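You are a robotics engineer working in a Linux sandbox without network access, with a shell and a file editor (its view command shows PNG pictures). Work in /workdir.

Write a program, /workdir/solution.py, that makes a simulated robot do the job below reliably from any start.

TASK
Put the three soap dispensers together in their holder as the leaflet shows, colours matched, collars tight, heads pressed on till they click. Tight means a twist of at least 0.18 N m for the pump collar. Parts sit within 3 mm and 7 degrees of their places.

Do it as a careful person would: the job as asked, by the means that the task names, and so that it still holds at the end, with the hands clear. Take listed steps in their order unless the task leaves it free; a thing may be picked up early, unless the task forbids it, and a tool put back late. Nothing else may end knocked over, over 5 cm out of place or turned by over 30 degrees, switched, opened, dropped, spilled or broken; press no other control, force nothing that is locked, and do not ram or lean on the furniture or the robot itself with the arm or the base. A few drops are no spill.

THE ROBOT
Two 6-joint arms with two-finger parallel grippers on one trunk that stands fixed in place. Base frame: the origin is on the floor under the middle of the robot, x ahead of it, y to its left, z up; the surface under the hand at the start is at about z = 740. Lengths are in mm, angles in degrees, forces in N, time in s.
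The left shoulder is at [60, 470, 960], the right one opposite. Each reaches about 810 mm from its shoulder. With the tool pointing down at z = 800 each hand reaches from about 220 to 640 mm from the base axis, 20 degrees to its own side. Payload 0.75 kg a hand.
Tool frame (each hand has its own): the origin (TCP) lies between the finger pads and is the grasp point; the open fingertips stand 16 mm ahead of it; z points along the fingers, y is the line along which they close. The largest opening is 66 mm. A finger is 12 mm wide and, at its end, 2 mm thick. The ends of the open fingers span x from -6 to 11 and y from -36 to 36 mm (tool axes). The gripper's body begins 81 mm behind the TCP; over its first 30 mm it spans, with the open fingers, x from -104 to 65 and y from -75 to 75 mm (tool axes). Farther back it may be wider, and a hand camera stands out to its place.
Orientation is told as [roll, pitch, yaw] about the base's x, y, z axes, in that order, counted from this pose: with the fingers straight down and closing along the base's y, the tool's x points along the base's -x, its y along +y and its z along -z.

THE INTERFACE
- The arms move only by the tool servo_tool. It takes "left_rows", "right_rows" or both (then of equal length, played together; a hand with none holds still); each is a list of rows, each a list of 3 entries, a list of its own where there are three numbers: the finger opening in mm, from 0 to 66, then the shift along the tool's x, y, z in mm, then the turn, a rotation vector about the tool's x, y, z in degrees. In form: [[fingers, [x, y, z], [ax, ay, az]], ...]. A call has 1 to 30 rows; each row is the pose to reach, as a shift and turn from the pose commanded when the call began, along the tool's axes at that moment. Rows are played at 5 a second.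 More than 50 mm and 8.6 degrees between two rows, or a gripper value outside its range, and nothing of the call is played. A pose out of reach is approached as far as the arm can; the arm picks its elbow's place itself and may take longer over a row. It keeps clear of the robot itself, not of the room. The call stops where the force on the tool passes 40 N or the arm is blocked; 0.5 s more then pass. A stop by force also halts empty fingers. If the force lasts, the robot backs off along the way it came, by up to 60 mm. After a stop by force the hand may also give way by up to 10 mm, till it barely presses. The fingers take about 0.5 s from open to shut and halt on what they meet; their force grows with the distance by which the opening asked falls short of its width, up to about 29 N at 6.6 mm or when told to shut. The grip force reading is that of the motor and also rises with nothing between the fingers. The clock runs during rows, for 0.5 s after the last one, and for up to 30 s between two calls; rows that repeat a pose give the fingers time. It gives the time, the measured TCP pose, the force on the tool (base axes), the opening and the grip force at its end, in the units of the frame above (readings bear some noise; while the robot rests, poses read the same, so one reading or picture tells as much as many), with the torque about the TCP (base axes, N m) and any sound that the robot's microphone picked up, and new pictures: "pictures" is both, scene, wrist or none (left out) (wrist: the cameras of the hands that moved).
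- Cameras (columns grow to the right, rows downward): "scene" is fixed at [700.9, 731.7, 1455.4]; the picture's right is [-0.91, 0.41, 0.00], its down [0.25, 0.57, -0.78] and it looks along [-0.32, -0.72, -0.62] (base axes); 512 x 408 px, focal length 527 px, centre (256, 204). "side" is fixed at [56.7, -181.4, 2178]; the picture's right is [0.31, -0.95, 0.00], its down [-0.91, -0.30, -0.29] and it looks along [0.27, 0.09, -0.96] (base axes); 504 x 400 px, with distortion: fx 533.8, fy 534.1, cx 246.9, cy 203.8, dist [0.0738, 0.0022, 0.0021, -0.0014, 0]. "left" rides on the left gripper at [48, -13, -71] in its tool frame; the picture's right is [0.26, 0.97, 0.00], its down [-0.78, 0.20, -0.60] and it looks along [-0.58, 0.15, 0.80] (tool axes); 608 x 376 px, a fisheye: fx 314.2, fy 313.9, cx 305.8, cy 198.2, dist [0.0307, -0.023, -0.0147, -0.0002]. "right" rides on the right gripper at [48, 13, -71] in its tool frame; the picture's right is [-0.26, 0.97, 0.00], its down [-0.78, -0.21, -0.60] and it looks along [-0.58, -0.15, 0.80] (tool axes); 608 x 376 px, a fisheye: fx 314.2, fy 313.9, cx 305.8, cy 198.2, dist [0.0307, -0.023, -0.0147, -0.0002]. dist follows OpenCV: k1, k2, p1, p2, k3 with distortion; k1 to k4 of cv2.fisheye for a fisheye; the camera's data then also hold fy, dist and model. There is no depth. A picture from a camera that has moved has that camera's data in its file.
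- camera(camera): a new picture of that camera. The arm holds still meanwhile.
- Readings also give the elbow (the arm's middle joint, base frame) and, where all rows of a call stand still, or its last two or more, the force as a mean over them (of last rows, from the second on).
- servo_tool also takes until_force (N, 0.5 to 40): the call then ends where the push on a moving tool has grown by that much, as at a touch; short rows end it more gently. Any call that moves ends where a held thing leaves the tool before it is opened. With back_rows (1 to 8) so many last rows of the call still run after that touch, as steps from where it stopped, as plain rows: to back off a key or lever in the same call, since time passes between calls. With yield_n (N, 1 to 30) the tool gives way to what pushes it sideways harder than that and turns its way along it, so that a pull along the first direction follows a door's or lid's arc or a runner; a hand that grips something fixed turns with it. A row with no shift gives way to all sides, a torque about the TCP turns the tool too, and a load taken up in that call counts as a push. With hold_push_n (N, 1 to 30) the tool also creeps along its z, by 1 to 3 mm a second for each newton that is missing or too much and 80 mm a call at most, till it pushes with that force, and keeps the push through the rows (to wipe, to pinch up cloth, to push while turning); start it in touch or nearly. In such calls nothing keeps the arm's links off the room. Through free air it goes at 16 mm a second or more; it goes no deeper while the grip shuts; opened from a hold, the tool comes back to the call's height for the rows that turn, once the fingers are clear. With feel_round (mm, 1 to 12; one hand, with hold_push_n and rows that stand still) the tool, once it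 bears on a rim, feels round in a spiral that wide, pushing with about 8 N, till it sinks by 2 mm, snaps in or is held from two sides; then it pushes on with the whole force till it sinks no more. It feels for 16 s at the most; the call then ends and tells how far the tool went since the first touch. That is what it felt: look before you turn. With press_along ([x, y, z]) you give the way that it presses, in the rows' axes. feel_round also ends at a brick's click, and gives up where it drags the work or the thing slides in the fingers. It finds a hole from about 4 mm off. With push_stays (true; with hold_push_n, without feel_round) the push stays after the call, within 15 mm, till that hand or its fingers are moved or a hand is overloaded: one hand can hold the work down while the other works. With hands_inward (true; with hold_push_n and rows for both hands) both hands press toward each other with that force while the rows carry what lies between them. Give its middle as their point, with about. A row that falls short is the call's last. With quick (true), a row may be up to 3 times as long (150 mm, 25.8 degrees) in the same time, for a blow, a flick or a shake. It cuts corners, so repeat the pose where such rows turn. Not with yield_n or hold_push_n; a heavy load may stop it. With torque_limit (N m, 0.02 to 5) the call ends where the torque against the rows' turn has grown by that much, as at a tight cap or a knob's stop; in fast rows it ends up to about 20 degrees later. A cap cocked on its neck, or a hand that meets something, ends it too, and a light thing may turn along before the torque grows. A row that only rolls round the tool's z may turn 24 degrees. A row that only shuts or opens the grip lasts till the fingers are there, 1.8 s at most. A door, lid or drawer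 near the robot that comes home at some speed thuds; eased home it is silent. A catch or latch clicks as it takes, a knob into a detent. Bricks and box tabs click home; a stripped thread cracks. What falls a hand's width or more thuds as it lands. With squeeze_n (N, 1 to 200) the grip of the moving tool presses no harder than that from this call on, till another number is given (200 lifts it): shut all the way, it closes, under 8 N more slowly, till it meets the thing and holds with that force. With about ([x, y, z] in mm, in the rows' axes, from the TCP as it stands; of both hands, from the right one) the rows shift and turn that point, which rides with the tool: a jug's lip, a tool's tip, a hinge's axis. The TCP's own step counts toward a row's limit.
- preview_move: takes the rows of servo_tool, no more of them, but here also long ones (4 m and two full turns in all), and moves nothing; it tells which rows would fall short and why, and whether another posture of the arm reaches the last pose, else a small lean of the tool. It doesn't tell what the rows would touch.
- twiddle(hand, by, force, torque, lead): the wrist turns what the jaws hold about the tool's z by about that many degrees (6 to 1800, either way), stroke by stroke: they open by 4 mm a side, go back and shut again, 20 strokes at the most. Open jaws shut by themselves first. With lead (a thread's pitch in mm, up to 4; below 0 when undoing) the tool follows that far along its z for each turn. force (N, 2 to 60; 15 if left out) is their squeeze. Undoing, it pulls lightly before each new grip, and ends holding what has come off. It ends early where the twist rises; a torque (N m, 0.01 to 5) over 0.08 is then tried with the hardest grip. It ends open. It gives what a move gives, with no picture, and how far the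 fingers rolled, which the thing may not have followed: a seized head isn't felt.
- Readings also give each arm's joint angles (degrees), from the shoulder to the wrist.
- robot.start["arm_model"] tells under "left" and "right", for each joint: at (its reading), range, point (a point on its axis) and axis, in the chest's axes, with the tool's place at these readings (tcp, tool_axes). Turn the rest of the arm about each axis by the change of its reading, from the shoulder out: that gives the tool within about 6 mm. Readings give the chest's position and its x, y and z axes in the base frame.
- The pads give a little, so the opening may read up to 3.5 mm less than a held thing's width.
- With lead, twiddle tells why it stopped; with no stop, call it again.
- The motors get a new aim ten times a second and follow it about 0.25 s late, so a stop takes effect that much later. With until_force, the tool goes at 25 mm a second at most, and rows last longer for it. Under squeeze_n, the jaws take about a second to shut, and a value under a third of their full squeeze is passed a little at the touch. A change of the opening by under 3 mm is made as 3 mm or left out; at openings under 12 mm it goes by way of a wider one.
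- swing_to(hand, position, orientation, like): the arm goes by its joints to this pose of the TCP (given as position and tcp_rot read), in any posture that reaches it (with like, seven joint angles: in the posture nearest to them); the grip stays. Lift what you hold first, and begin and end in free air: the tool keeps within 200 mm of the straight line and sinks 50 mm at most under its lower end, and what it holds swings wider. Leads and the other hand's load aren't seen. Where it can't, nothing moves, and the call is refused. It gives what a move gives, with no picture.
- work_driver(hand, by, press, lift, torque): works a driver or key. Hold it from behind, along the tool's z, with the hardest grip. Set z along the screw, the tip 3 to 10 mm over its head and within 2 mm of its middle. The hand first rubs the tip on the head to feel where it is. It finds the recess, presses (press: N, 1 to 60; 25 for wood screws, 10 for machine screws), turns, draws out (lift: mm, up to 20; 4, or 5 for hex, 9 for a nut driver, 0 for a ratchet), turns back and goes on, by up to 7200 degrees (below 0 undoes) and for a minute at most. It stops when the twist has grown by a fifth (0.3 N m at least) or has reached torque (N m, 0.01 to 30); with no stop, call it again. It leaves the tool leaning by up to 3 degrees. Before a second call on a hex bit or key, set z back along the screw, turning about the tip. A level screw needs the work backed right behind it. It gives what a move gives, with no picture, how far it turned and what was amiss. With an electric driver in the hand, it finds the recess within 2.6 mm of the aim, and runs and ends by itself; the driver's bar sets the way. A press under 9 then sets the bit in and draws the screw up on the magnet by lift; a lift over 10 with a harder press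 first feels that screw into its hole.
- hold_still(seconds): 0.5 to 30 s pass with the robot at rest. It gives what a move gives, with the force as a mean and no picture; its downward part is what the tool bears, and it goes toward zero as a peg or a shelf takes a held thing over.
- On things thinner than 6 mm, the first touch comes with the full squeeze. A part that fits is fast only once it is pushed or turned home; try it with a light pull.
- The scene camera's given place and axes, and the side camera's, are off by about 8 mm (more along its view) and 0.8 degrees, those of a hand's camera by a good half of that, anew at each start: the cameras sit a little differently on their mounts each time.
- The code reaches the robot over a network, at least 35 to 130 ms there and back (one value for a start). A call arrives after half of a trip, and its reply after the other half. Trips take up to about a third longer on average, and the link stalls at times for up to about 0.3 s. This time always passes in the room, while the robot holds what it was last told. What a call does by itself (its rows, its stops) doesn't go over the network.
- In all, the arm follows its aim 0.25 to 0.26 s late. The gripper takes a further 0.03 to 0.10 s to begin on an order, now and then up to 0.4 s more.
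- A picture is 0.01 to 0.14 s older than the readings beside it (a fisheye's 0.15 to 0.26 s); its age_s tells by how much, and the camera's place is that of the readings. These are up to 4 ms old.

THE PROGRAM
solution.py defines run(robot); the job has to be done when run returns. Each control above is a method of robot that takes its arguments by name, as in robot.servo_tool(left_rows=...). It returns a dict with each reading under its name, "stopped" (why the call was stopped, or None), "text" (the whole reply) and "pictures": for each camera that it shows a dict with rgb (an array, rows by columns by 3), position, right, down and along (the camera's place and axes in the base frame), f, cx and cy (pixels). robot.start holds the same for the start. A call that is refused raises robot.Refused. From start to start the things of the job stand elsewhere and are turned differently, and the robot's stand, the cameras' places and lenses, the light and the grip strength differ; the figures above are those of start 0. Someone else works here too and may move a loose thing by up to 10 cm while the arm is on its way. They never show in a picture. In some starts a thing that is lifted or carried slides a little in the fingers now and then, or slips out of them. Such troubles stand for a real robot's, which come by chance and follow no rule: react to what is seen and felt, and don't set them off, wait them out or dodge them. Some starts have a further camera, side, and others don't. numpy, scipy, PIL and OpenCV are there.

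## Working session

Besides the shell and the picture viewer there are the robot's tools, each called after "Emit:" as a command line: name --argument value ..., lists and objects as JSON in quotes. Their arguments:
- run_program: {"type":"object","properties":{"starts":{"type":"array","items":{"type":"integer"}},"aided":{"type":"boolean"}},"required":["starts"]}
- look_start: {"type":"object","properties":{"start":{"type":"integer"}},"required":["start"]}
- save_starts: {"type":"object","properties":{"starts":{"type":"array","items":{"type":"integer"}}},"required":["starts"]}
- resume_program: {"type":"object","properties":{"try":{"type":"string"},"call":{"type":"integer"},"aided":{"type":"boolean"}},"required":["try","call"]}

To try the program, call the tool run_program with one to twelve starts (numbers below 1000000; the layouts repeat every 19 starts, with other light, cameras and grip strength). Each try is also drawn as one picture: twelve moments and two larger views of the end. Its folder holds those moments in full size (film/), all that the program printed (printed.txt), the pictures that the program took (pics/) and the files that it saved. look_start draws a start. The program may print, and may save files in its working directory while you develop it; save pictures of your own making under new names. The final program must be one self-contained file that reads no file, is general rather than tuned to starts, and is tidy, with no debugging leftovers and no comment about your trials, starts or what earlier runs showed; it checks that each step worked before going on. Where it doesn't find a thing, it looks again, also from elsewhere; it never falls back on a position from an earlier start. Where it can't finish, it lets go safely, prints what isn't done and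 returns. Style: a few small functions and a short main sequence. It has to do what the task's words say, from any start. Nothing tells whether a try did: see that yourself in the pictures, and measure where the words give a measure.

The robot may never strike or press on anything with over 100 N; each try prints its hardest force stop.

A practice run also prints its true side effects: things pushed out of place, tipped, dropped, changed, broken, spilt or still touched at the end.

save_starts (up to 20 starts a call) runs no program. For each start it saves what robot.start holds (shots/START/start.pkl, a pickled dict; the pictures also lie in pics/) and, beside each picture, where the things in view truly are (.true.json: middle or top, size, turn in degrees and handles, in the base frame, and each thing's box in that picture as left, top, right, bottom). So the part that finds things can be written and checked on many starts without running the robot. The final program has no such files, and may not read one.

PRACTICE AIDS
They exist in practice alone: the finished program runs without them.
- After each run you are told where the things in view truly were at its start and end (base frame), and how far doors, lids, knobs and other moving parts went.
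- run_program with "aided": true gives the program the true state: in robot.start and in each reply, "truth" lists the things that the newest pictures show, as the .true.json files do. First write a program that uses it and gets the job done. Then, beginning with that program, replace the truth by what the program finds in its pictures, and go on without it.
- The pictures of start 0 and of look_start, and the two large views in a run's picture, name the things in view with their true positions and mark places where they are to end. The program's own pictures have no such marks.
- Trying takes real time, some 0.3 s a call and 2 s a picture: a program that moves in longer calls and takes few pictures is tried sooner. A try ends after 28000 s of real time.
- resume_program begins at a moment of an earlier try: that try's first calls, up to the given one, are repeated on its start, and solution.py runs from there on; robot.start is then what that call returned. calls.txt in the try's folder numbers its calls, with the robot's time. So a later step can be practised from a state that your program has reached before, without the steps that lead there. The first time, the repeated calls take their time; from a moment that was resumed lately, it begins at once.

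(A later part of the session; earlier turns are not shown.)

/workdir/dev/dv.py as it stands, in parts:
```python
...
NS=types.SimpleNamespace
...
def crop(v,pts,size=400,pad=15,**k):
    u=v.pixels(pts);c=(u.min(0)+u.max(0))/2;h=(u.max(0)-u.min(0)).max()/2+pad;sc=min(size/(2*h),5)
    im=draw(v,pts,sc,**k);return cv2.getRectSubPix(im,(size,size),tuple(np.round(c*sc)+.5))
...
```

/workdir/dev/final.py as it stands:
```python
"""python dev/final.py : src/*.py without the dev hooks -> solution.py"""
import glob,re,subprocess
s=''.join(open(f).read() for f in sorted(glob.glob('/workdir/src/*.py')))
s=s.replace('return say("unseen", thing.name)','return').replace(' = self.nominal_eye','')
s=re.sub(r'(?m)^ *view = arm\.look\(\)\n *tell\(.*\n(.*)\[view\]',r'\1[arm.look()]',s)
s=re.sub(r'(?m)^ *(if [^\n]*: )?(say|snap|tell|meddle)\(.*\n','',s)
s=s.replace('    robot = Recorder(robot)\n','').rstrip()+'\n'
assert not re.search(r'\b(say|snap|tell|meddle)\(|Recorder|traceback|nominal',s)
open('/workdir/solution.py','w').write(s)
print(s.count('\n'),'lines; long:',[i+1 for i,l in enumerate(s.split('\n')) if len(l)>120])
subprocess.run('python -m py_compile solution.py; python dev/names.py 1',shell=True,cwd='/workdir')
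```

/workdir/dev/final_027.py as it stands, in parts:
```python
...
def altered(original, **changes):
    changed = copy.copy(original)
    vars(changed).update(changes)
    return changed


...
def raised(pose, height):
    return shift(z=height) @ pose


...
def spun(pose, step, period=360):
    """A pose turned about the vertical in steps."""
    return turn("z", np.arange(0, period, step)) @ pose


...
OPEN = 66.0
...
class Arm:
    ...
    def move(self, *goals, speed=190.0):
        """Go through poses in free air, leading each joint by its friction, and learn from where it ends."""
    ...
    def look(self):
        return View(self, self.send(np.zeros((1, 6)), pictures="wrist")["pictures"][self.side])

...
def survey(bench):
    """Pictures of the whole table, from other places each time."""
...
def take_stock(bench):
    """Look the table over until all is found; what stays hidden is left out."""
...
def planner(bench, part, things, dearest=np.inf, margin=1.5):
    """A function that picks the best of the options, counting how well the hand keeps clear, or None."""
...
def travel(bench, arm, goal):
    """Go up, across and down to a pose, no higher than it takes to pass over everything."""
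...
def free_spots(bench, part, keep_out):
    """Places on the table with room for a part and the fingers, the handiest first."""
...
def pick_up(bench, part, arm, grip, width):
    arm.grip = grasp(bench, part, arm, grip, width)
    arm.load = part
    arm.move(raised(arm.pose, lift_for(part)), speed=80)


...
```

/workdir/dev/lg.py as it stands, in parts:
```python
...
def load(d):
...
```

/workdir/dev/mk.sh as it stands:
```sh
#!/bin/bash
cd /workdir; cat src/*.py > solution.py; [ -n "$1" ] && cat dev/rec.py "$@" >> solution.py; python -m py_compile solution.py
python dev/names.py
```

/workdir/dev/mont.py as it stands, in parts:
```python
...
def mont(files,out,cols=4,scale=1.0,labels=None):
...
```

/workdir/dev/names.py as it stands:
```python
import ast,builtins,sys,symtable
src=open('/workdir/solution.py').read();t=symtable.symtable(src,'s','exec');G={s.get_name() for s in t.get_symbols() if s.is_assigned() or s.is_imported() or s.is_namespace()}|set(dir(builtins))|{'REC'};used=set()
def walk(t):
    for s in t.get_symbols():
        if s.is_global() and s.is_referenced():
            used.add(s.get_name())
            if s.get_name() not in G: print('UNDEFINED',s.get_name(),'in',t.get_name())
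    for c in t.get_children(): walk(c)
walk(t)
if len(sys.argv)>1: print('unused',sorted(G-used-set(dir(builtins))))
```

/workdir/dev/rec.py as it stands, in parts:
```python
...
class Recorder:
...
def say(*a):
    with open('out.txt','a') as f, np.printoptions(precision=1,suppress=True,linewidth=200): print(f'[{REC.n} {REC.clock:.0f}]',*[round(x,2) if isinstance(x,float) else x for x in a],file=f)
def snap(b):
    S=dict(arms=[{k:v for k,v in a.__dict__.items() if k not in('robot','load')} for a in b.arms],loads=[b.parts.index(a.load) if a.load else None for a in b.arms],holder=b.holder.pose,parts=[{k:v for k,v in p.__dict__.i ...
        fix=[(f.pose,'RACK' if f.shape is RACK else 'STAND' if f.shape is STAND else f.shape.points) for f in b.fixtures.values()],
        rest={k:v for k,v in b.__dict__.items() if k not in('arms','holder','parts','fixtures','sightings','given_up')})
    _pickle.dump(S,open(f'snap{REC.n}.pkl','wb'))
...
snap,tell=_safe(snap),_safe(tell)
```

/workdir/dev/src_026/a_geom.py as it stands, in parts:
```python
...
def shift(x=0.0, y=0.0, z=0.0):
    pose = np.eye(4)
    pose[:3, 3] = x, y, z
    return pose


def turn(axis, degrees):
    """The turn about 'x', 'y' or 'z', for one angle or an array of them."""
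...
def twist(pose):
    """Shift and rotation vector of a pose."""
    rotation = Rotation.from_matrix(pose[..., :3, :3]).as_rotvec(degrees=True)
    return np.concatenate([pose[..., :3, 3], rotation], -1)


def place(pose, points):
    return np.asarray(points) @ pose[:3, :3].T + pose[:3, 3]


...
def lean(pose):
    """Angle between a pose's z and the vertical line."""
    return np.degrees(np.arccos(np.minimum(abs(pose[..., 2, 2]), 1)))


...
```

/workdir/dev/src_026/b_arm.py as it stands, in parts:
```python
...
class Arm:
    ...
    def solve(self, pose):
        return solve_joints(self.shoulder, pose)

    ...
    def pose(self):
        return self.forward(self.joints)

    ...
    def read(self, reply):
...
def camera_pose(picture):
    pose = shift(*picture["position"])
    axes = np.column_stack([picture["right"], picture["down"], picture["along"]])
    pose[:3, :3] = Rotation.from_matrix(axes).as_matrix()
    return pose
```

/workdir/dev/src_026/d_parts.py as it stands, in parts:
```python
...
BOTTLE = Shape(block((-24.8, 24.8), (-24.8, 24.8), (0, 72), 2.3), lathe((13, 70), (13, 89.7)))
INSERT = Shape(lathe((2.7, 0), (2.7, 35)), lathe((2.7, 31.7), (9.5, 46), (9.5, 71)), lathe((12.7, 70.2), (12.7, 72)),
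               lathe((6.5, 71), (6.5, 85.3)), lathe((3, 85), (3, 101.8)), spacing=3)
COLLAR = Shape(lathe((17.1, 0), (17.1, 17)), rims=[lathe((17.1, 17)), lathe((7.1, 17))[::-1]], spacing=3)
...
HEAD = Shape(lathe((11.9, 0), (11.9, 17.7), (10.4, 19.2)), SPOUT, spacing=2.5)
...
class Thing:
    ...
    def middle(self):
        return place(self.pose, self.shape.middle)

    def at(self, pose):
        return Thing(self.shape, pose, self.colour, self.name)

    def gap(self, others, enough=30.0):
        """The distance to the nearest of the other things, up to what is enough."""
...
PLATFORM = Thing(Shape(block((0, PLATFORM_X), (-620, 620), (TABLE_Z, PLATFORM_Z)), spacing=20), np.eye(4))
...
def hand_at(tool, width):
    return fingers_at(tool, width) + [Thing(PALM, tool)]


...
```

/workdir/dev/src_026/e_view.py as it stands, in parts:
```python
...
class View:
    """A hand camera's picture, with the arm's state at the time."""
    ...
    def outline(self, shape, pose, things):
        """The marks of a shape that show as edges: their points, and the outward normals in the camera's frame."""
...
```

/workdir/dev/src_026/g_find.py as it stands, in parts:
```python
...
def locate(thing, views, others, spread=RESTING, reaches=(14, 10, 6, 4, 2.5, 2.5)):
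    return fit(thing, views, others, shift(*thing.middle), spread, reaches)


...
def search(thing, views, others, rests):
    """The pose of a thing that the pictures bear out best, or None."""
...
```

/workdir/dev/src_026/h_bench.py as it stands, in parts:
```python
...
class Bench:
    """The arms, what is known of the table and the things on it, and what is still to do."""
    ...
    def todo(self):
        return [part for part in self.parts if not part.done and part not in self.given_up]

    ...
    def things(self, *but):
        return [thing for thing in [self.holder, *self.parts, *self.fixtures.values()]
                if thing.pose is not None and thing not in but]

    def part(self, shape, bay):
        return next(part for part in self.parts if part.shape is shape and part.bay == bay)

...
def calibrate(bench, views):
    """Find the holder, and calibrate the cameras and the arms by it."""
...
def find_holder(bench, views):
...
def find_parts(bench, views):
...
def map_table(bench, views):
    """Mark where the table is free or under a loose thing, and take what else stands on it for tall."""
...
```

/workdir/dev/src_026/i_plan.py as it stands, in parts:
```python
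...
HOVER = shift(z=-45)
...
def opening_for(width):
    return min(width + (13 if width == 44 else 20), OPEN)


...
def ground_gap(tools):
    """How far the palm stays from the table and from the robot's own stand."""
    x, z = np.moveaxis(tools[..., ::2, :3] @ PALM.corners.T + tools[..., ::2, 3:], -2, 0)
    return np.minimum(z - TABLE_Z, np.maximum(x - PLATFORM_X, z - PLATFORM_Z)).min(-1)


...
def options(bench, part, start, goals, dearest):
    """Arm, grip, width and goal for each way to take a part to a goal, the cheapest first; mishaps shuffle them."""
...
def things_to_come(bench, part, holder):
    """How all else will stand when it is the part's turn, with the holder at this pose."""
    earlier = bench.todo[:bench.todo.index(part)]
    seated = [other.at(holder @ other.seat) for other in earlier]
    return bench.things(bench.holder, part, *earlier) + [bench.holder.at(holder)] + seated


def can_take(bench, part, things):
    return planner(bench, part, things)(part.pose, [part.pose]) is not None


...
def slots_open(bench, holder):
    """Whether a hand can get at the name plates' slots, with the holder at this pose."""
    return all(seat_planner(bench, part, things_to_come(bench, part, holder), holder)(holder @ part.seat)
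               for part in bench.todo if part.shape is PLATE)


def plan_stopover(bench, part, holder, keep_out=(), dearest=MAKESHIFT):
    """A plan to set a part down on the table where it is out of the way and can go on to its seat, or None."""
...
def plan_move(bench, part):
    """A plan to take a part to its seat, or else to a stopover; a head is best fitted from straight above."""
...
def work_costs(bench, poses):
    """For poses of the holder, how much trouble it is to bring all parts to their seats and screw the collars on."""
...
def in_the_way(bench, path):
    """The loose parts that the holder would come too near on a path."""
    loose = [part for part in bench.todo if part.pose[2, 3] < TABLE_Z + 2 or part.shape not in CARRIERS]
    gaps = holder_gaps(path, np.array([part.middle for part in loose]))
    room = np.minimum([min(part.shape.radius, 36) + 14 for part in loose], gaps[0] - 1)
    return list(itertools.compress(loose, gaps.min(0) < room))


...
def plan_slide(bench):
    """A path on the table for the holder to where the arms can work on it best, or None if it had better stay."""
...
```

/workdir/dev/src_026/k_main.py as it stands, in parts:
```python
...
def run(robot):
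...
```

```bash
cd /workdir; cat dev/mont.py; cat > dev/pp.py <<'EOF'
"""python dev/pp.py RUN from to [cols] [scale] : montage of the program's pictures"""
import sys,glob,re,numpy as np,cv2; sys.path.insert(0,'/workdir/dev')
from mont import mont
r,a,b=sys.argv[1],int(sys.argv[2]),int(sys.argv[3]);F=sorted((int(re.search(r'/(\d+)_\w+.png',f)[1]),f) for f in glob.glob(f'/workdir/runs/{r}/pics/*.png'))
F=[x for x in F if a<=x[0]<=b];print([n for n,_ in F])
if len(sys.argv)>4: mont([(255*(cv2.imread(f)[...,::-1]/255)**.75).astype(np.uint8) for _,f in F],'/workdir/v/a.png',int(sys.argv[4]),float(sys.argv[5]),[n for n,_ in F])
EOF
python dev/pp.py 027_start103 800 1300; python dev/pp.py 027_start114 600 1300;  python dev/pp.py 027_start110 0 400; python dev/pp.py 027_start103 1200 1300 3 0.7
```

```text
import sys
from PIL import Image, ImageDraw
def mont(files,out,cols=4,scale=1.0,labels=None):
    ims=[Image.open(f).convert('RGB') if isinstance(f,str) else Image.fromarray(f) for f in files]
    ims=[i.resize((int(i.width*scale),int(i.height*scale)),Image.LANCZOS) for i in ims]
    w=max(i.width for i in ims);h=max(i.height for i in ims)
    rows=(len(ims)+cols-1)//cols
    M=Image.new('RGB',(w*cols,h*rows))
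    for k,i in enumerate(ims):
        M.paste(i,((k%cols)*w,(k//cols)*h))
        l=labels[k] if labels else (files[k] if isinstance(files[k],str) else str(k))
        ImageDraw.Draw(M).text(((k%cols)*w+3,(k//cols)*h+3),str(l)[-40:],fill=(255,255,0))
    M.save(out)
if __name__=='__main__':
    mont(sys.argv[4:],sys.argv[1],int(sys.argv[2]),float(sys.argv[3]))
[802, 806, 809, 811, 813, 815, 817, 819, 821, 823, 825, 827, 830, 832, 834, 836, 838, 840, 842, 844, 846, 848, 851, 865, 867, 897, 899, 914, 927, 930, 944, 946, 972, 974, 976, 989, 1004, 1007, 1019, 1033, 1039, 1051, 1053, 1083, 1085, 1089, 1101, 1120, 1122, 1134, 1136, 1162, 1167, 1181, 1183, 1208, 1214, 1227, 1242, 1245, 1257, 1259, 1285, 1287, 1300]
[601, 682, 686, 698, 700, 722, 796, 800, 811, 817, 819, 821, 823, 825, 827, 829, 831, 833, 836, 838, 841, 843, 845, 847, 849, 851, 853, 855, 857, 859, 861, 863, 866, 868, 870, 872, 874, 876, 878, 880, 882, 884, 886, 888, 890, 892, 894, 896, 898, 901, 904, 906, 908, 910, 912, 914, 916, 918, 920, 922, 925, 927, 929, 931, 933, 936, 938, 940, 942, 944, 946, 948, 950, 952, 954, 956, 958, 960, 962, 964, 966, 968, 970, 973, 975, 977, 979, 981, 983, 985, 988, 998, 1012, 1017, 1030, 1032, 1060, 1062, 1065, 1077, 1079, 1101, 1104, 1115, 1117, 1142, 1144, 1156, 1171, 1176, 1187, 1189, 1212, 1214]
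[0, 0, 0, 0, 4, 6, 9, 12, 15, 18, 20, 23, 26, 28, 31, 33, 36, 39, 42, 45, 47, 50, 53, 55, 59, 74, 91, 96, 107, 121, 127, 144, 146, 149, 151, 153, 156, 158, 160, 163, 165, 167, 169, 172, 174, 176, 179, 181, 183, 185, 188, 191, 203, 205, 207, 210, 212, 214, 216, 218, 220, 222, 225, 227, 229, 231, 233, 235, 237, 240, 242, 244, 246, 248, 250, 254, 257, 270, 272, 298, 301, 315, 317, 334, 336, 352, 354, 372, 374, 388, 390]
[1208, 1214, 1227, 1242, 1245, 1257, 1259, 1285, 1287, 1300]
```

View /workdir/v/a.png

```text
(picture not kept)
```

```bash
cd /workdir; python dev/pp.py 027_start103 890 1190 4 0.55
```

```text
[897, 899, 914, 927, 930, 944, 946, 972, 974, 976, 989, 1004, 1007, 1019, 1033, 1039, 1051, 1053, 1083, 1085, 1089, 1101, 1120, 1122, 1134, 1136, 1162, 1167, 1181, 1183]
```

View /workdir/v/a.png

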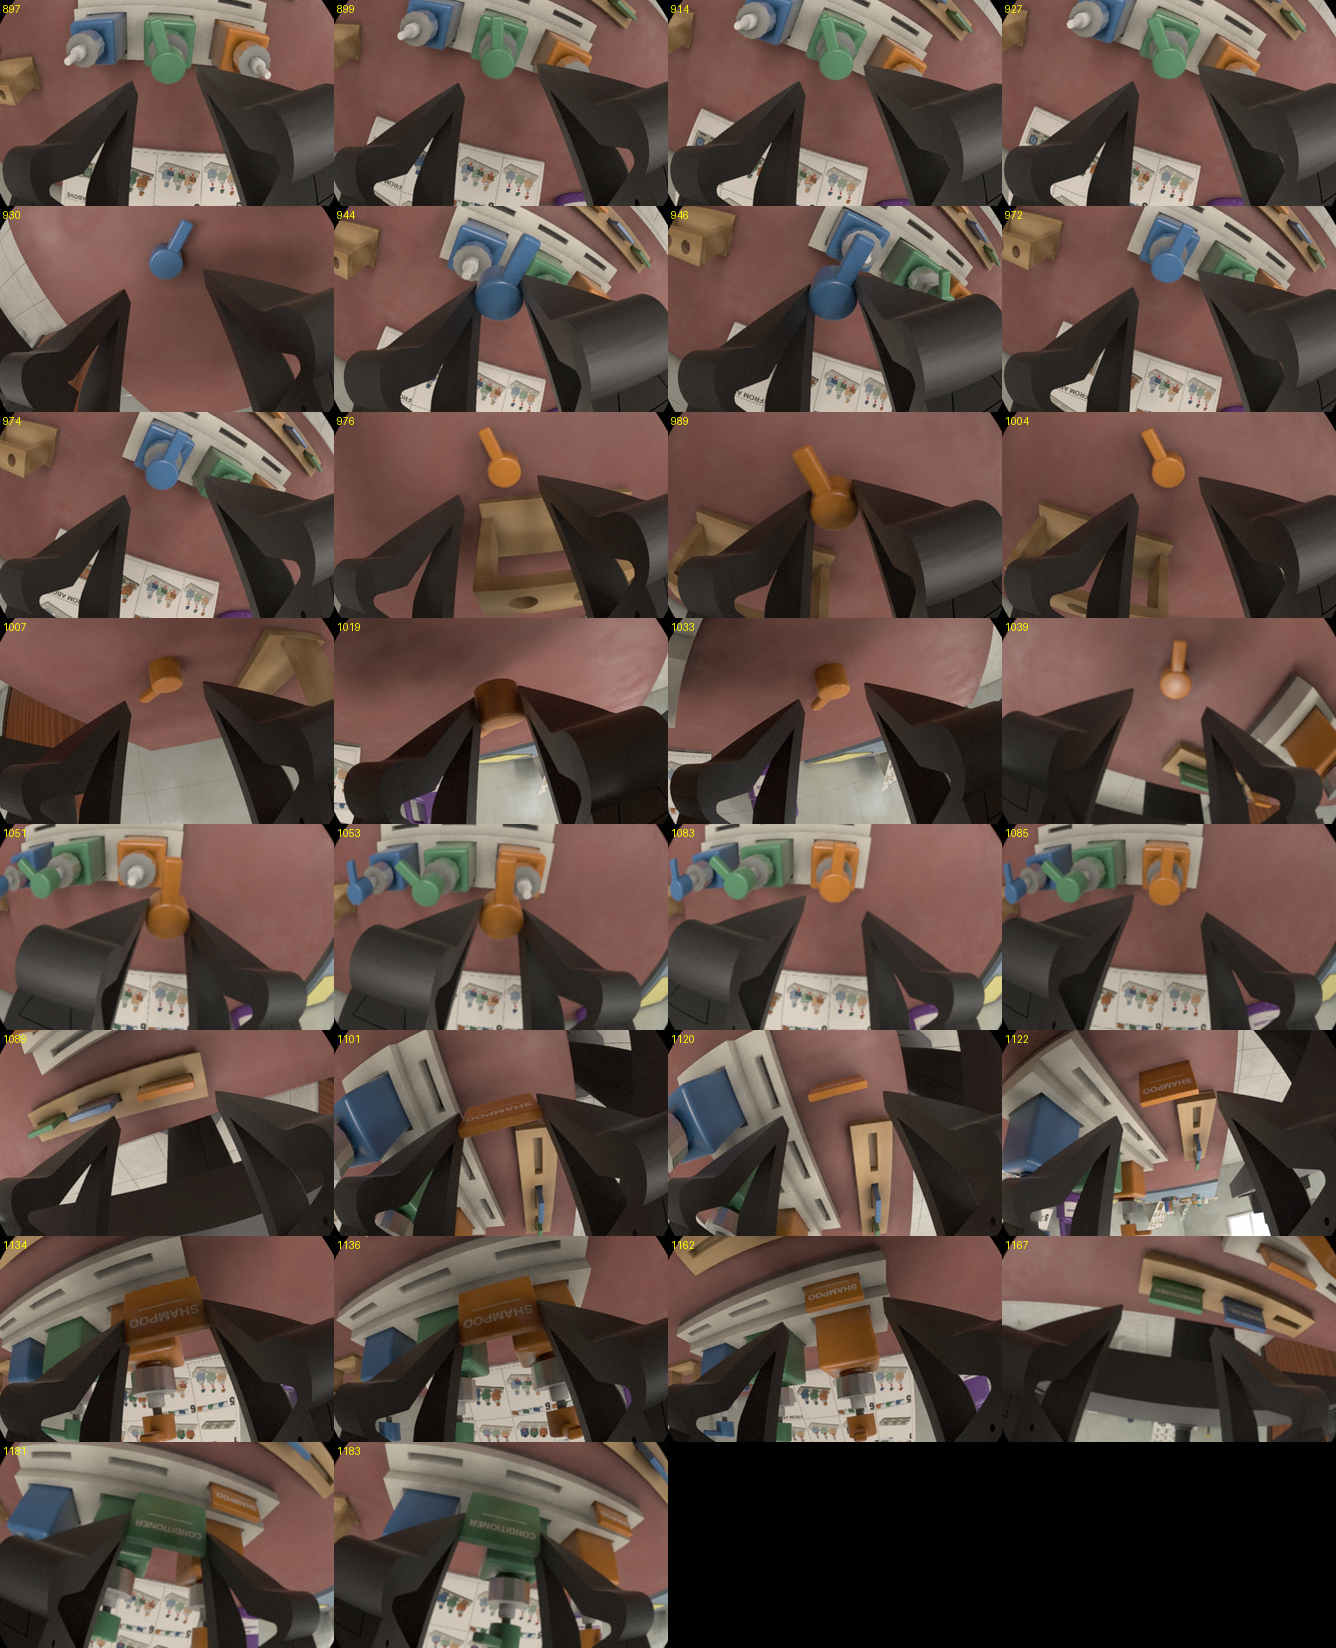

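```bash
cd /workdir; cat > dev/pq.py <<'EOF'
"""python dev/pq.py cols scale RUN n n n RUN n n.. : montage of chosen pictures"""
import sys,glob,re,numpy as np,cv2; sys.path.insert(0,'/workdir/dev')
from mont import mont
F=[]
for a in sys.argv[3:]:
    if '_' in a: r=a
    else: F.append((r[-3:]+' '+a,[f for f in glob.glob(f'/workdir/runs/{r}/pics/{int(a):03d}_*.png')][0]))
mont([(255*(cv2.imread(f)[...,::-1]/255)**.75).astype(np.uint8) for _,f in F],'/workdir/v/a.png',int(sys.argv[1]),float(sys.argv[2]),[n for n,_ in F])
EOF
python dev/pq.py 3 0.7 027_start114 796 800 811 817 027_start110 144 146 191 203 250; python dev/pp.py 027_start110 400 2000;  python dev/pp.py 027_start114 0 600
```

```text
[407, 409, 425, 427, 442, 444, 469, 471, 483, 485, 497, 499, 527, 531, 543, 545, 580, 583, 595, 597, 630, 632, 645, 647, 680, 682, 694, 696, 717, 791, 793, 806, 809, 816, 818, 824, 826, 843, 928, 931, 942, 944, 963, 1042, 1044, 1056, 1058, 1079, 1082, 1103, 1105, 1110, 1112, 1114, 1116, 1118, 1120, 1122, 1124, 1126, 1128, 1130, 1132, 1134, 1136, 1138, 1140, 1142, 1144, 1146, 1149, 1151, 1162, 1179, 1181, 1194, 1196, 1224, 1226, 1230, 1234, 1236, 1238, 1240, 1242, 1244, 1246, 1248, 1250, 1253, 1255, 1257, 1259, 1261, 1263, 1265, 1267, 1269, 1271, 1273, 1276, 1280, 1282, 1284, 1287, 1289, 1291, 1293, 1295, 1297, 1299, 1302, 1304, 1306, 1308, 1310, 1312, 1314, 1316, 1318, 1320, 1322, 1327, 1329, 1331, 1333, 1335, 1337, 1339, 1341, 1343, 1345, 1348, 1350, 1352, 1354, 1356, 1358, 1360, 1362, 1364, 1366, 1368, 1373, 1375, 1377, 1379, 1381, 1383, 1385, 1387, 1389, 1391, 1394, 1396, 1398, 1400, 1402, 1404, 1406, 1408, 1410, 1412, 1416, 1420, 1422, 1424, 1426, 1428, 1430, 1432, 1434, 1436, 1438, 1440, 1442, 1444, 1446, 1448, 1450, 1452, 1454, 1456, 1458, 1460, 1473, 1475, 1490, 1492, 1505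, 1507, 1528, 1530, 1542, 1544, 1568, 1570, 1584, 1600, 1604, 1617, 1619, 1641, 1644, 1647]
[0, 0, 0, 0, 4, 6, 9, 12, 15, 18, 21, 23, 26, 29, 32, 34, 37, 40, 43, 46, 49, 51, 54, 57, 60, 73, 88, 92, 106, 119, 123, 135, 138, 140, 142, 144, 147, 149, 151, 155, 159, 173, 175, 193, 195, 221, 223, 234, 236, 261, 266, 285, 288, 290, 292, 294, 296, 299, 301, 303, 305, 307, 310, 312, 314, 316, 318, 320, 323, 325, 327, 330, 333, 335, 337, 339, 341, 343, 346, 348, 350, 353, 355, 357, 360, 362, 364, 366, 368, 370, 372, 375, 377, 379, 381, 383, 385, 387, 390, 392, 394, 396, 398, 400, 402, 404, 407, 409, 411, 413, 415, 418, 420, 423, 425, 427, 429, 431, 433, 435, 437, 441, 443, 445, 447, 449, 451, 453, 455, 457, 460, 462, 473, 475, 510, 512, 525, 527, 563, 568, 579, 581]
```

View /workdir/v/a.png

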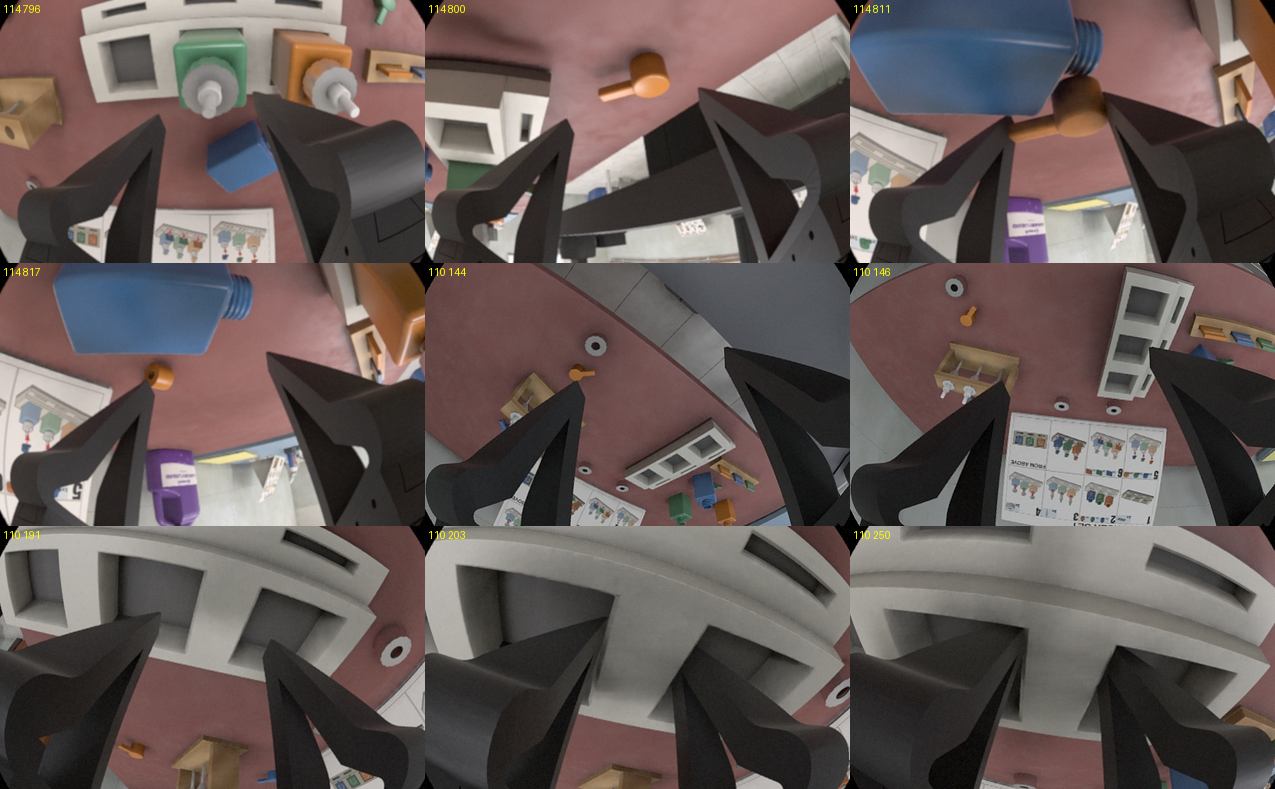

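```bash
cd /workdir; python dev/pq.py 3 0.7 027_start110 127 1105 1230 027_start114 266 285 288
```

```text
(no output)
```

View /workdir/v/a.png

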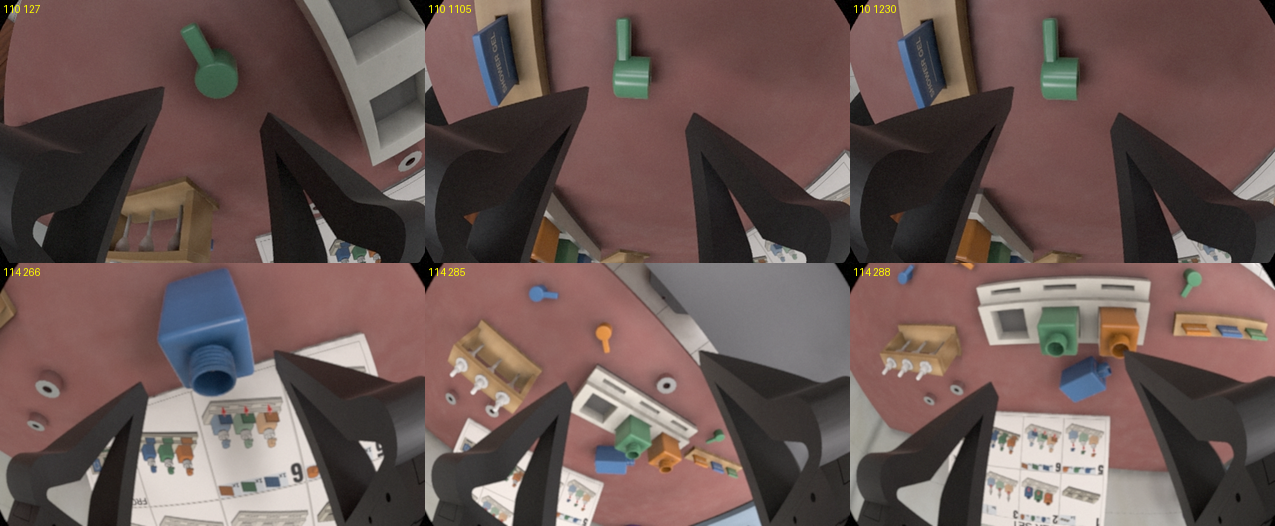

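```bash
cd /workdir; cat > dev/pv.py <<'EOF'
"""exec: benches and views from the pics of a run without logs. B,V=firstp(run); v=picview(B,run,n,width)"""
exec(open('/workdir/dev/sn.py').read())
import json,re,time
def piclist(run): return sorted((int(m[1]),m[2]) for f in glob.glob(f'/workdir/runs/{run}/pics/*.png') if (m:=re.search(r'/(\d+)_(left|right).png',f)) and int(m[1]))
def picview(B,run,n,width=66):
    side=dict(piclist(run))[n];f=f'/workdir/runs/{run}/pics/{n:03d}_{side}';p=json.load(open(f+'.json'));p['rgb']=cv2.imread(f+'.png')[...,::-1]
    a=next(a for a in B.arms if a.side==side);a.motors=a.solve(camera_pose(p)@inv(a.nominal_eye));a.width=width;v=View(a,p);v.n=n;return v
def surv(B,run,first): return [picview(B,run,n) for n,_ in [x for x in piclist(run) if x[0]>=first][:20]]
def firstp(run,parts=True):
    B=Bench(NS(start=pickle.load(open(f'/workdir/shots/{run.split("start")[1]}/start.pkl','rb'))));V=surv(B,run,0);calibrate(B,V)
    if parts: find_parts(B,V);map_table(B,V)
    return B,V
def seat(B,*shapes):
    for p in B.parts:
        if p.shape in shapes: p.pose=B.holder.pose@p.seat;p.done=True
EOF
```

```text
(no output)
```

Emit:
save_starts --starts '[103,106,110,114]'

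```text
shots/103: start.pkl, pics/000_scene.true.json, pics/000_right.true.json, pics/000_left.true.json, pics/000_side.true.json
shots/106: start.pkl, pics/000_scene.true.json, pics/000_right.true.json, pics/000_left.true.json, pics/000_side.true.json
shots/110: start.pkl, pics/000_scene.true.json, pics/000_right.true.json, pics/000_left.true.json, pics/000_side.true.json
shots/114: start.pkl, pics/000_scene.true.json, pics/000_right.true.json, pics/000_left.true.json, pics/000_side.true.json
```

```bash
cd /workdir; python dev/pp.py 027_start106 0 2000; cat > /tmp/a1.py <<'EOF'
exec(open('/workdir/dev/pv.py').read())
B,V=firstp('027_start106')
for p in B.things(): print(p.name,twist(p.pose)[[0,1,2,5]],p.middle)
B.holder.pose=shift(365,-17,740)@turn('z',-111);seat(B,BOTTLE,INSERT)
for p in B.todo[:6]:
    t=time.time();pl=plan_move(B,p);print(p.name,can_take(B,p,B.things(p)),pl and (pl[0].side,twist(pl[3])),time.time()-t)
EOF
python /tmp/a1.py
```

```text
[0, 0, 0, 0, 4, 6, 9, 12, 15, 18, 20, 23, 26, 28, 31, 33, 36, 39, 42, 45, 47, 50, 53, 55, 58, 69, 84, 88, 102, 105, 107, 109, 111, 114, 116, 118, 121, 123, 125, 127, 130, 134, 140, 143, 145, 147, 150, 152, 154, 157, 159, 161, 165, 167, 169, 172, 174, 176, 178, 181, 183, 185, 188, 198, 202, 206, 208, 211, 213, 215, 217, 219, 222, 224, 226, 228, 230, 233, 235, 237, 239, 241, 244, 246, 248, 250, 260, 264, 269, 271, 273, 275, 277, 279, 282, 284, 286, 288, 290, 292, 295, 297, 299, 301, 303, 305, 307, 310, 313, 321, 325, 329, 331, 333, 335, 337, 339, 342, 344, 346, 348, 350, 352, 354, 356, 359, 361, 363, 365, 367, 369, 372, 384, 388, 390, 403, 405, 429, 431, 443, 445, 474, 478, 493, 495, 514, 516, 545, 550, 561, 563, 604, 606, 615, 617, 651, 653, 665, 667, 699, 701, 713, 715, 739, 822, 827, 839, 841, 860, 940, 942, 954, 956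, 976, 1051, 1053, 1065, 1079, 1085, 1097, 1099, 1129, 1131, 1134, 1148, 1150, 1175, 1177, 1179, 1190, 1203, 1206, 1220, 1222, 1249, 1251, 1254, 1266, 1268, 1288, 1292, 1304, 1306, 1330, 1333, 1344, 1346, 1370, 1372, 1375, 1377]
holder [ 508.6    87.13  740.   -111.13] [508.6   87.13 757.  ]
bottle (orange) [423.68 294.47 739.23  37.32] [423.35 294.61 784.08]
bottle (green) [503.5  385.45 739.44  62.13] [503.44 385.45 784.29]
bottle (blue) [294.45 455.45 739.25  79.04] [294.26 455.4  784.1 ]
pump insert (orange) [ 469.04 -140.04  752.32    0.22] [ 468.96 -140.01  803.22]
pump insert (green) [ 494.03 -226.06  752.64   -1.2 ] [ 493.98 -226.05  803.54]
pump insert (blue) [ 481.19 -183.    752.75    2.14] [ 481.14 -182.96  803.65]
collar (orange) [ 578.88 -164.89  741.12    0.21] [ 578.88 -164.89  749.62]
collar (green) [ 273.11 -160.9   740.89    0.96] [ 273.11 -160.9   749.39]
collar (blue) [ 350.08 -272.76  740.8     0.77] [ 350.09 -272.76  749.3 ]
pump head (orange) [ 285.42 -268.2   741.72 -153.59] [ 280.66 -258.62  751.31]
pump head (green) [ 381.53 -180.33  740.03 -121.82] [ 372.43 -174.69  749.63]
pump head (blue) [ 688.21 -269.48  740.69   24.6 ] [ 692.67 -279.22  750.29]
name plate (orange) [297.24 130.81 744.45  81.49] [297.24 130.81 761.45]
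name plate (green) [316.9  261.55 744.25  82.03] [316.9  261.55 761.25]
name plate (blue) [307.12 196.01 744.08  81.42] [307.13 196.02 761.08]
None [ 481.42 -183.03  740.    -73.8 ] [ 481.42 -183.03  780.5 ]
None [307.09 196.12 740.    81.45] [307.09 196.12 747.  ]
None [0. 0. 0. 0.] [802.5 -12.5 867.5]
None [0. 0. 0. 0.] [875.  547.5 867.5]
collar (orange) True ('right', array([ 580., -240.,  740.,    0.,    0.,   75.])) 2.428420066833496
collar (green) True ('right', array([377.84, -21.93, 828.  ,   0.  ,   0.  , -21.  ])) 0.06376814842224121
collar (blue) True ('right', array([349.17, -96.61, 828.  ,   0.  ,   0.  ,  24.  ])) 0.015446186065673828
pump head (orange) True ('right', array([ 300., -320.,  740.,    0.,    0.,  165.])) 12.660153150558472
pump head (green) True ('right', array([ 377.84,  -21.93,  862.  ,   -0.  ,   -0.  , -111.  ])) 0.11188912391662598
pump head (blue) True ('right', array([ 600., -260.,  740.,    0.,    0.,   15.])) 0.7726311683654785
```

```bash
cd /workdir; cat > /tmp/a1.py <<'EOF'
exec(open('/workdir/dev/pv.py').read())
R='027_start106'
B,V=firstp(R)
for n in (0,140,206,269,329):
    if n: V=surv(B,R,n);find_holder(B,V);find_parts(B,V)
    path=plan_slide(B)
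    print(n,twist(B.holder.pose)[[0,1,5]],[p.middle[:2].round() for p in B.parts[6:12]],work_costs(B,B.holder.pose[None]),slots_open(B,B.holder.pose))
    if path is None: continue
    print('  ->',twist(path[-1])[[0,1,5]],work_costs(B,path[-1:]))
    for p in in_the_way(B,path):
        pl=plan_stopover(B,p,path[-1],map(B.holder.at,path[::2]));print('  ',p.name,can_take(B,p,B.things(p)),pl and (pl[0].side,twist(pl[3])))
EOF
python /tmp/a1.py; python dev/pq.py 3 0.6 027_start106 130 134 188 198 202 388
```

```text
0 [ 508.6    87.13 -111.13] [array([ 579., -165.]), array([ 273., -161.]), array([ 350., -273.]), array([ 281., -259.]), array([ 372., -175.]), array([ 693., -279.])] [inf] True
  -> [ 370.  -20. -110.] [43.66]
   pump head (green) True ('right', array([ 340., -200.,  740.,    0.,    0.,  -60.]))
140 [ 366.26  -16.86 -110.97] [array([ 578., -165.]), array([ 273., -160.]), array([ 350., -273.]), array([ 281., -259.]), array([ 332., -203.]), array([ 692., -279.])] [42.38] True
  -> [ 370.  -20. -110.] [43.66]
206 [ 366.27  -16.61 -110.92] [array([ 579., -166.]), array([ 273., -161.]), array([ 350., -273.]), array([ 281., -259.]), array([ 332., -203.]), array([ 692., -280.])] [42.38] True
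  -> [ 370.  -20. -110.] [43.66]
269 [ 366.06  -16.53 -110.9 ] [array([ 578., -165.]), array([ 273., -161.]), array([ 349., -273.]), array([ 280., -259.]), array([ 332., -203.]), array([ 692., -279.])] [42.28] True
  -> [ 370.  -20. -110.] [43.66]
329 [ 365.93  -16.23 -110.87] [array([ 579., -166.]), array([ 272., -161.]), array([ 350., -272.]), array([ 280., -258.]), array([ 333., -203.]), array([ 692., -279.])] [42.22] True
  -> [ 370.  -20. -110.] [43.66]
```

View /workdir/v/a.png

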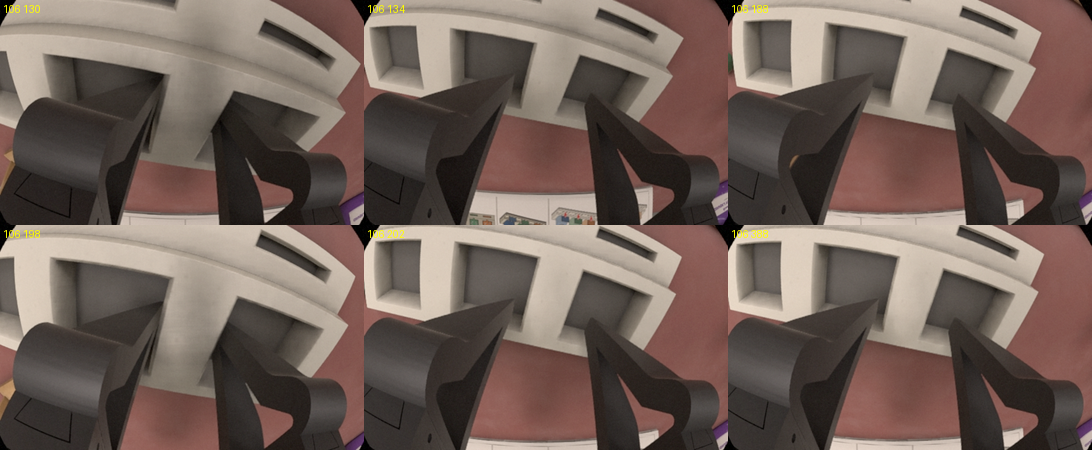

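```bash
cd /workdir; cat > /tmp/a2.py <<'EOF'
exec(open('/workdir/dev/pv.py').read())
R='027_start106'
B,V=firstp(R)
for n in (140,206):
  V=surv(B,R,n);find_holder(B,V);find_parts(B,V)
  for p in B.parts[6:9]:
    T=things_to_come(B,p,B.holder.pose);print(p.name,p.middle,can_take(B,p,T),can_take(B,p,B.things(p)))
    L=[]
    for c,arm,g,w,goal in options(B,p,p.pose,[p.pose],np.inf):
        tool=p.pose@g
        gaps=[(min(pc.gap([t],12) for q in (tool,tool@HOVER) for pc in hand_at(q,opening_for(w))),t.name or str(t.middle.round())) for t in T+[PLATFORM]]+[(ground_gap(tool),'ground')]
        L.append((round(min(gaps)[0],1),min(gaps)[1],round(lean(tool)),round(c,1)))
    print('   ',len(L),sorted(L)[::-1][:4])
    pl=plan_stopover(B,p,B.holder.pose);print('   stop',pl and twist(pl[3]))
EOF
python /tmp/a2.py 2>&1 | sed 's/np.float64//g'
```

```text
collar (orange) [ 578.47 -165.43  749.74] False False
    47 [((1.0), '[ 481. -183.  780.]', 10, (2.6)), ((1.0), '[ 481. -183.  780.]', 10, (0.3)), ((0.9), '[ 481. -183.  780.]', 20, (2.7)), ((0.8), '[ 481. -183.  780.]', 40, (18.3))]
   stop None
collar (green) [ 273.42 -160.44  749.48] True True
    122 [(12, '[ 481. -183.  780.]', 30, (6.4)), (12, '[ 481. -183.  780.]', 20, (2.8)), (12, '[ 481. -183.  780.]', 10, (0.6)), (12, '[ 481. -183.  780.]', 0, (2.8))]
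   stop [ 280. -160.  740.    0.    0.    0.]
collar (blue) [ 349.67 -272.52  750.08] True True
    105 [((12.0), 'pump head (orange)', 0, (3.1)), (12, '[ 481. -183.  780.]', 50, (9.9)), (12, '[ 481. -183.  780.]', 50, (8.8)), (12, '[ 481. -183.  780.]', 50, (8.2))]
   stop [ 360. -240.  740.    0.    0.   60.]
collar (orange) [ 578.57 -165.51  749.92] False False
    47 [((1.4), '[ 481. -183.  780.]', 10, (0.3)), ((0.8), '[ 481. -183.  780.]', 10, (2.6)), ((0.6), '[ 481. -183.  780.]', 20, (2.6)), ((0.5), '[ 481. -183.  780.]', 10, (1.3))]
   stop None
collar (green) [ 273.5  -160.56  749.94] True True
    124 [(12, '[ 481. -183.  780.]', 30, (6.3)), (12, '[ 481. -183.  780.]', 20, (2.8)), (12, '[ 481. -183.  780.]', 10, (0.6)), (12, '[ 481. -183.  780.]', 0, (2.8))]
   stop [ 280. -160.  740.    0.    0.    0.]
collar (blue) [ 349.64 -272.56  750.46] True True
    106 [(12, '[ 481. -183.  780.]', 50, (9.8)), (12, '[ 481. -183.  780.]', 50, (8.8)), (12, '[ 481. -183.  780.]', 50, (8.1)), (12, '[ 481. -183.  780.]', 40, (9.2))]
   stop [ 360. -240.  740.    0.    0.   60.]
```

```bash
cd /workdir; cat > /tmp/a3.py <<'EOF'
exec(open('/workdir/dev/pv.py').read())
R='027_start103'
B,V=firstp(R,False)
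B.holder.pose=shift(378,-43,740)@turn('z',-91);seat(B,BOTTLE,INSERT,COLLAR)
h=B.part(HEAD,'green');ims=[]
for n in (897,899,914,927,1287,1300):
    v=picview(B,R,n,44 if n in(899,1287) else 37);h.pose=B.holder.pose@h.seat;oth=B.things(h);res=[]
    for yaw in range(-30,91,15):
        best=max((locate(h.at(shift(x,y)@h.pose@turn('z',yaw)),[v],oth) for x in (0,-7,7) for y in (0,-7,7)),key=lambda f:f[1]);res.append((best[1],twist(inv(h.pose)@best[0])[5],best[0]))
    print(n,' '.join(f'{y:.0f}:{s:.2f}' for s,y,_ in res));P=max(res,key=lambda r:r[0])[2]
    pts=place(inv(v.pose)@P,v.outline(HEAD,P,[])[0]);ims.append(crop(v,pts,300,col=(255,0,255)))
mont(ims,'/workdir/v/a.png',3,1)
EOF
python /tmp/a3.py 2>&1 | sed 's/np.float64//g'
```

```text
897 -21:0.63 -21:0.63 18:0.82 18:0.82 18:0.82 34:0.61 68:0.59 69:0.59 92:0.59
899 -19:0.60 -15:0.65 18:0.80 18:0.84 18:0.81 18:0.81 77:0.60 78:0.62 79:0.63
914 -41:0.63 -11:0.66 -2:0.69 35:0.88 35:0.88 35:0.88 35:0.88 83:0.64 84:0.67
927 -21:0.64 -11:0.65 -3:0.66 42:0.89 42:0.94 42:0.93 42:0.93 82:0.65 82:0.65
1287 -23:0.63 -22:0.60 -6:0.62 41:0.86 41:0.88 41:0.88 41:0.88 80:0.65 80:0.67
1300 -17:0.66 -14:0.67 -3:0.71 16:0.69 52:0.90 52:0.91 52:0.91 52:0.90 85:0.67
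```

View /workdir/v/a.png

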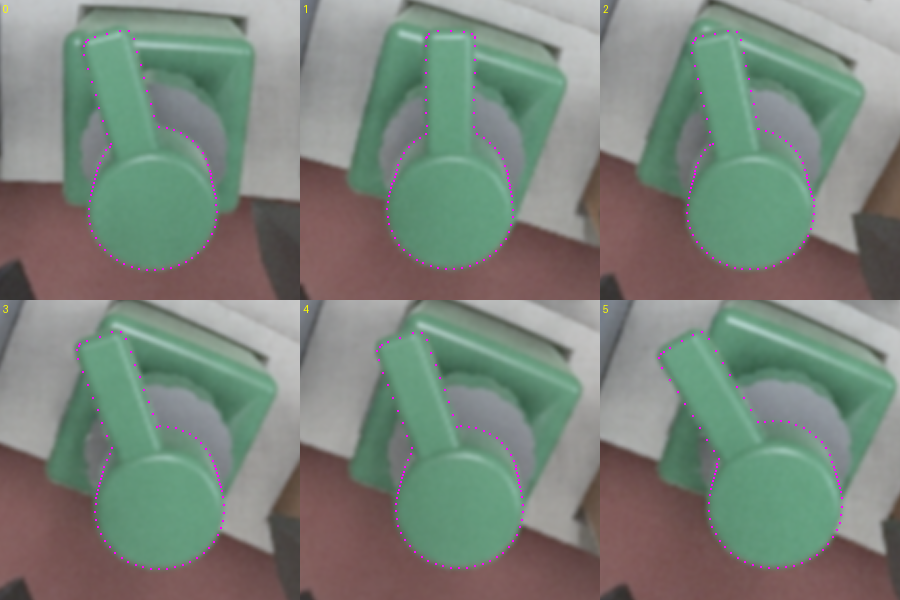

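```bash
cd /workdir
cat > dev/x_drop.py <<'EOF'

def run(robot):
    robot = Recorder(robot);bench = Bench(robot);take_stock(bench);rng=np.random.default_rng(int(bench.holder.middle[0]))
    for part in bench.parts[6:12]+bench.parts[3:5]+bench.parts[12:14]+bench.parts[:2]:
        try:
            plan=planner(bench,part,bench.things(part));found=None
            for spot in free_spots(bench,altered(part,shape=BOTTLE),[]):
                if spot[0]>370 and (found:=plan(part.pose,shift(*spot)@spun(np.eye(4),15))): break
            if not found: say('no spot',part.name);continue
            arm,grip,width,goal=found;pick_up(bench,part,arm,grip,width);h=rng.uniform(30,110)
            travel(bench,arm,raised(goal@arm.grip,h));arm.opening=min(OPEN,arm.width+14);arm.load=None;part.pose=goal
            arm.move(shift(*rng.uniform(-25,25,2),10)@arm.pose)
            robot.hold_still(seconds=3);arm.look()
            T=[t for t in REC.truth if part.name.split(' (')[0] in t['name']]
            if T:
                t=min(T,key=lambda t:norm(t['centre']-part.middle));say('DROP',part.name,h,t['centre']-part.middle,t['tilt']);part.pose=shift(*(t['centre']-part.middle)[:2])@part.pose
        except Trouble as e: say('TROUBLE',e);arm.load=None
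    snap(bench);say('SURVEY');survey(bench)
EOF
dev/mk.sh dev/x_drop.py
```

```text
(no output)
```

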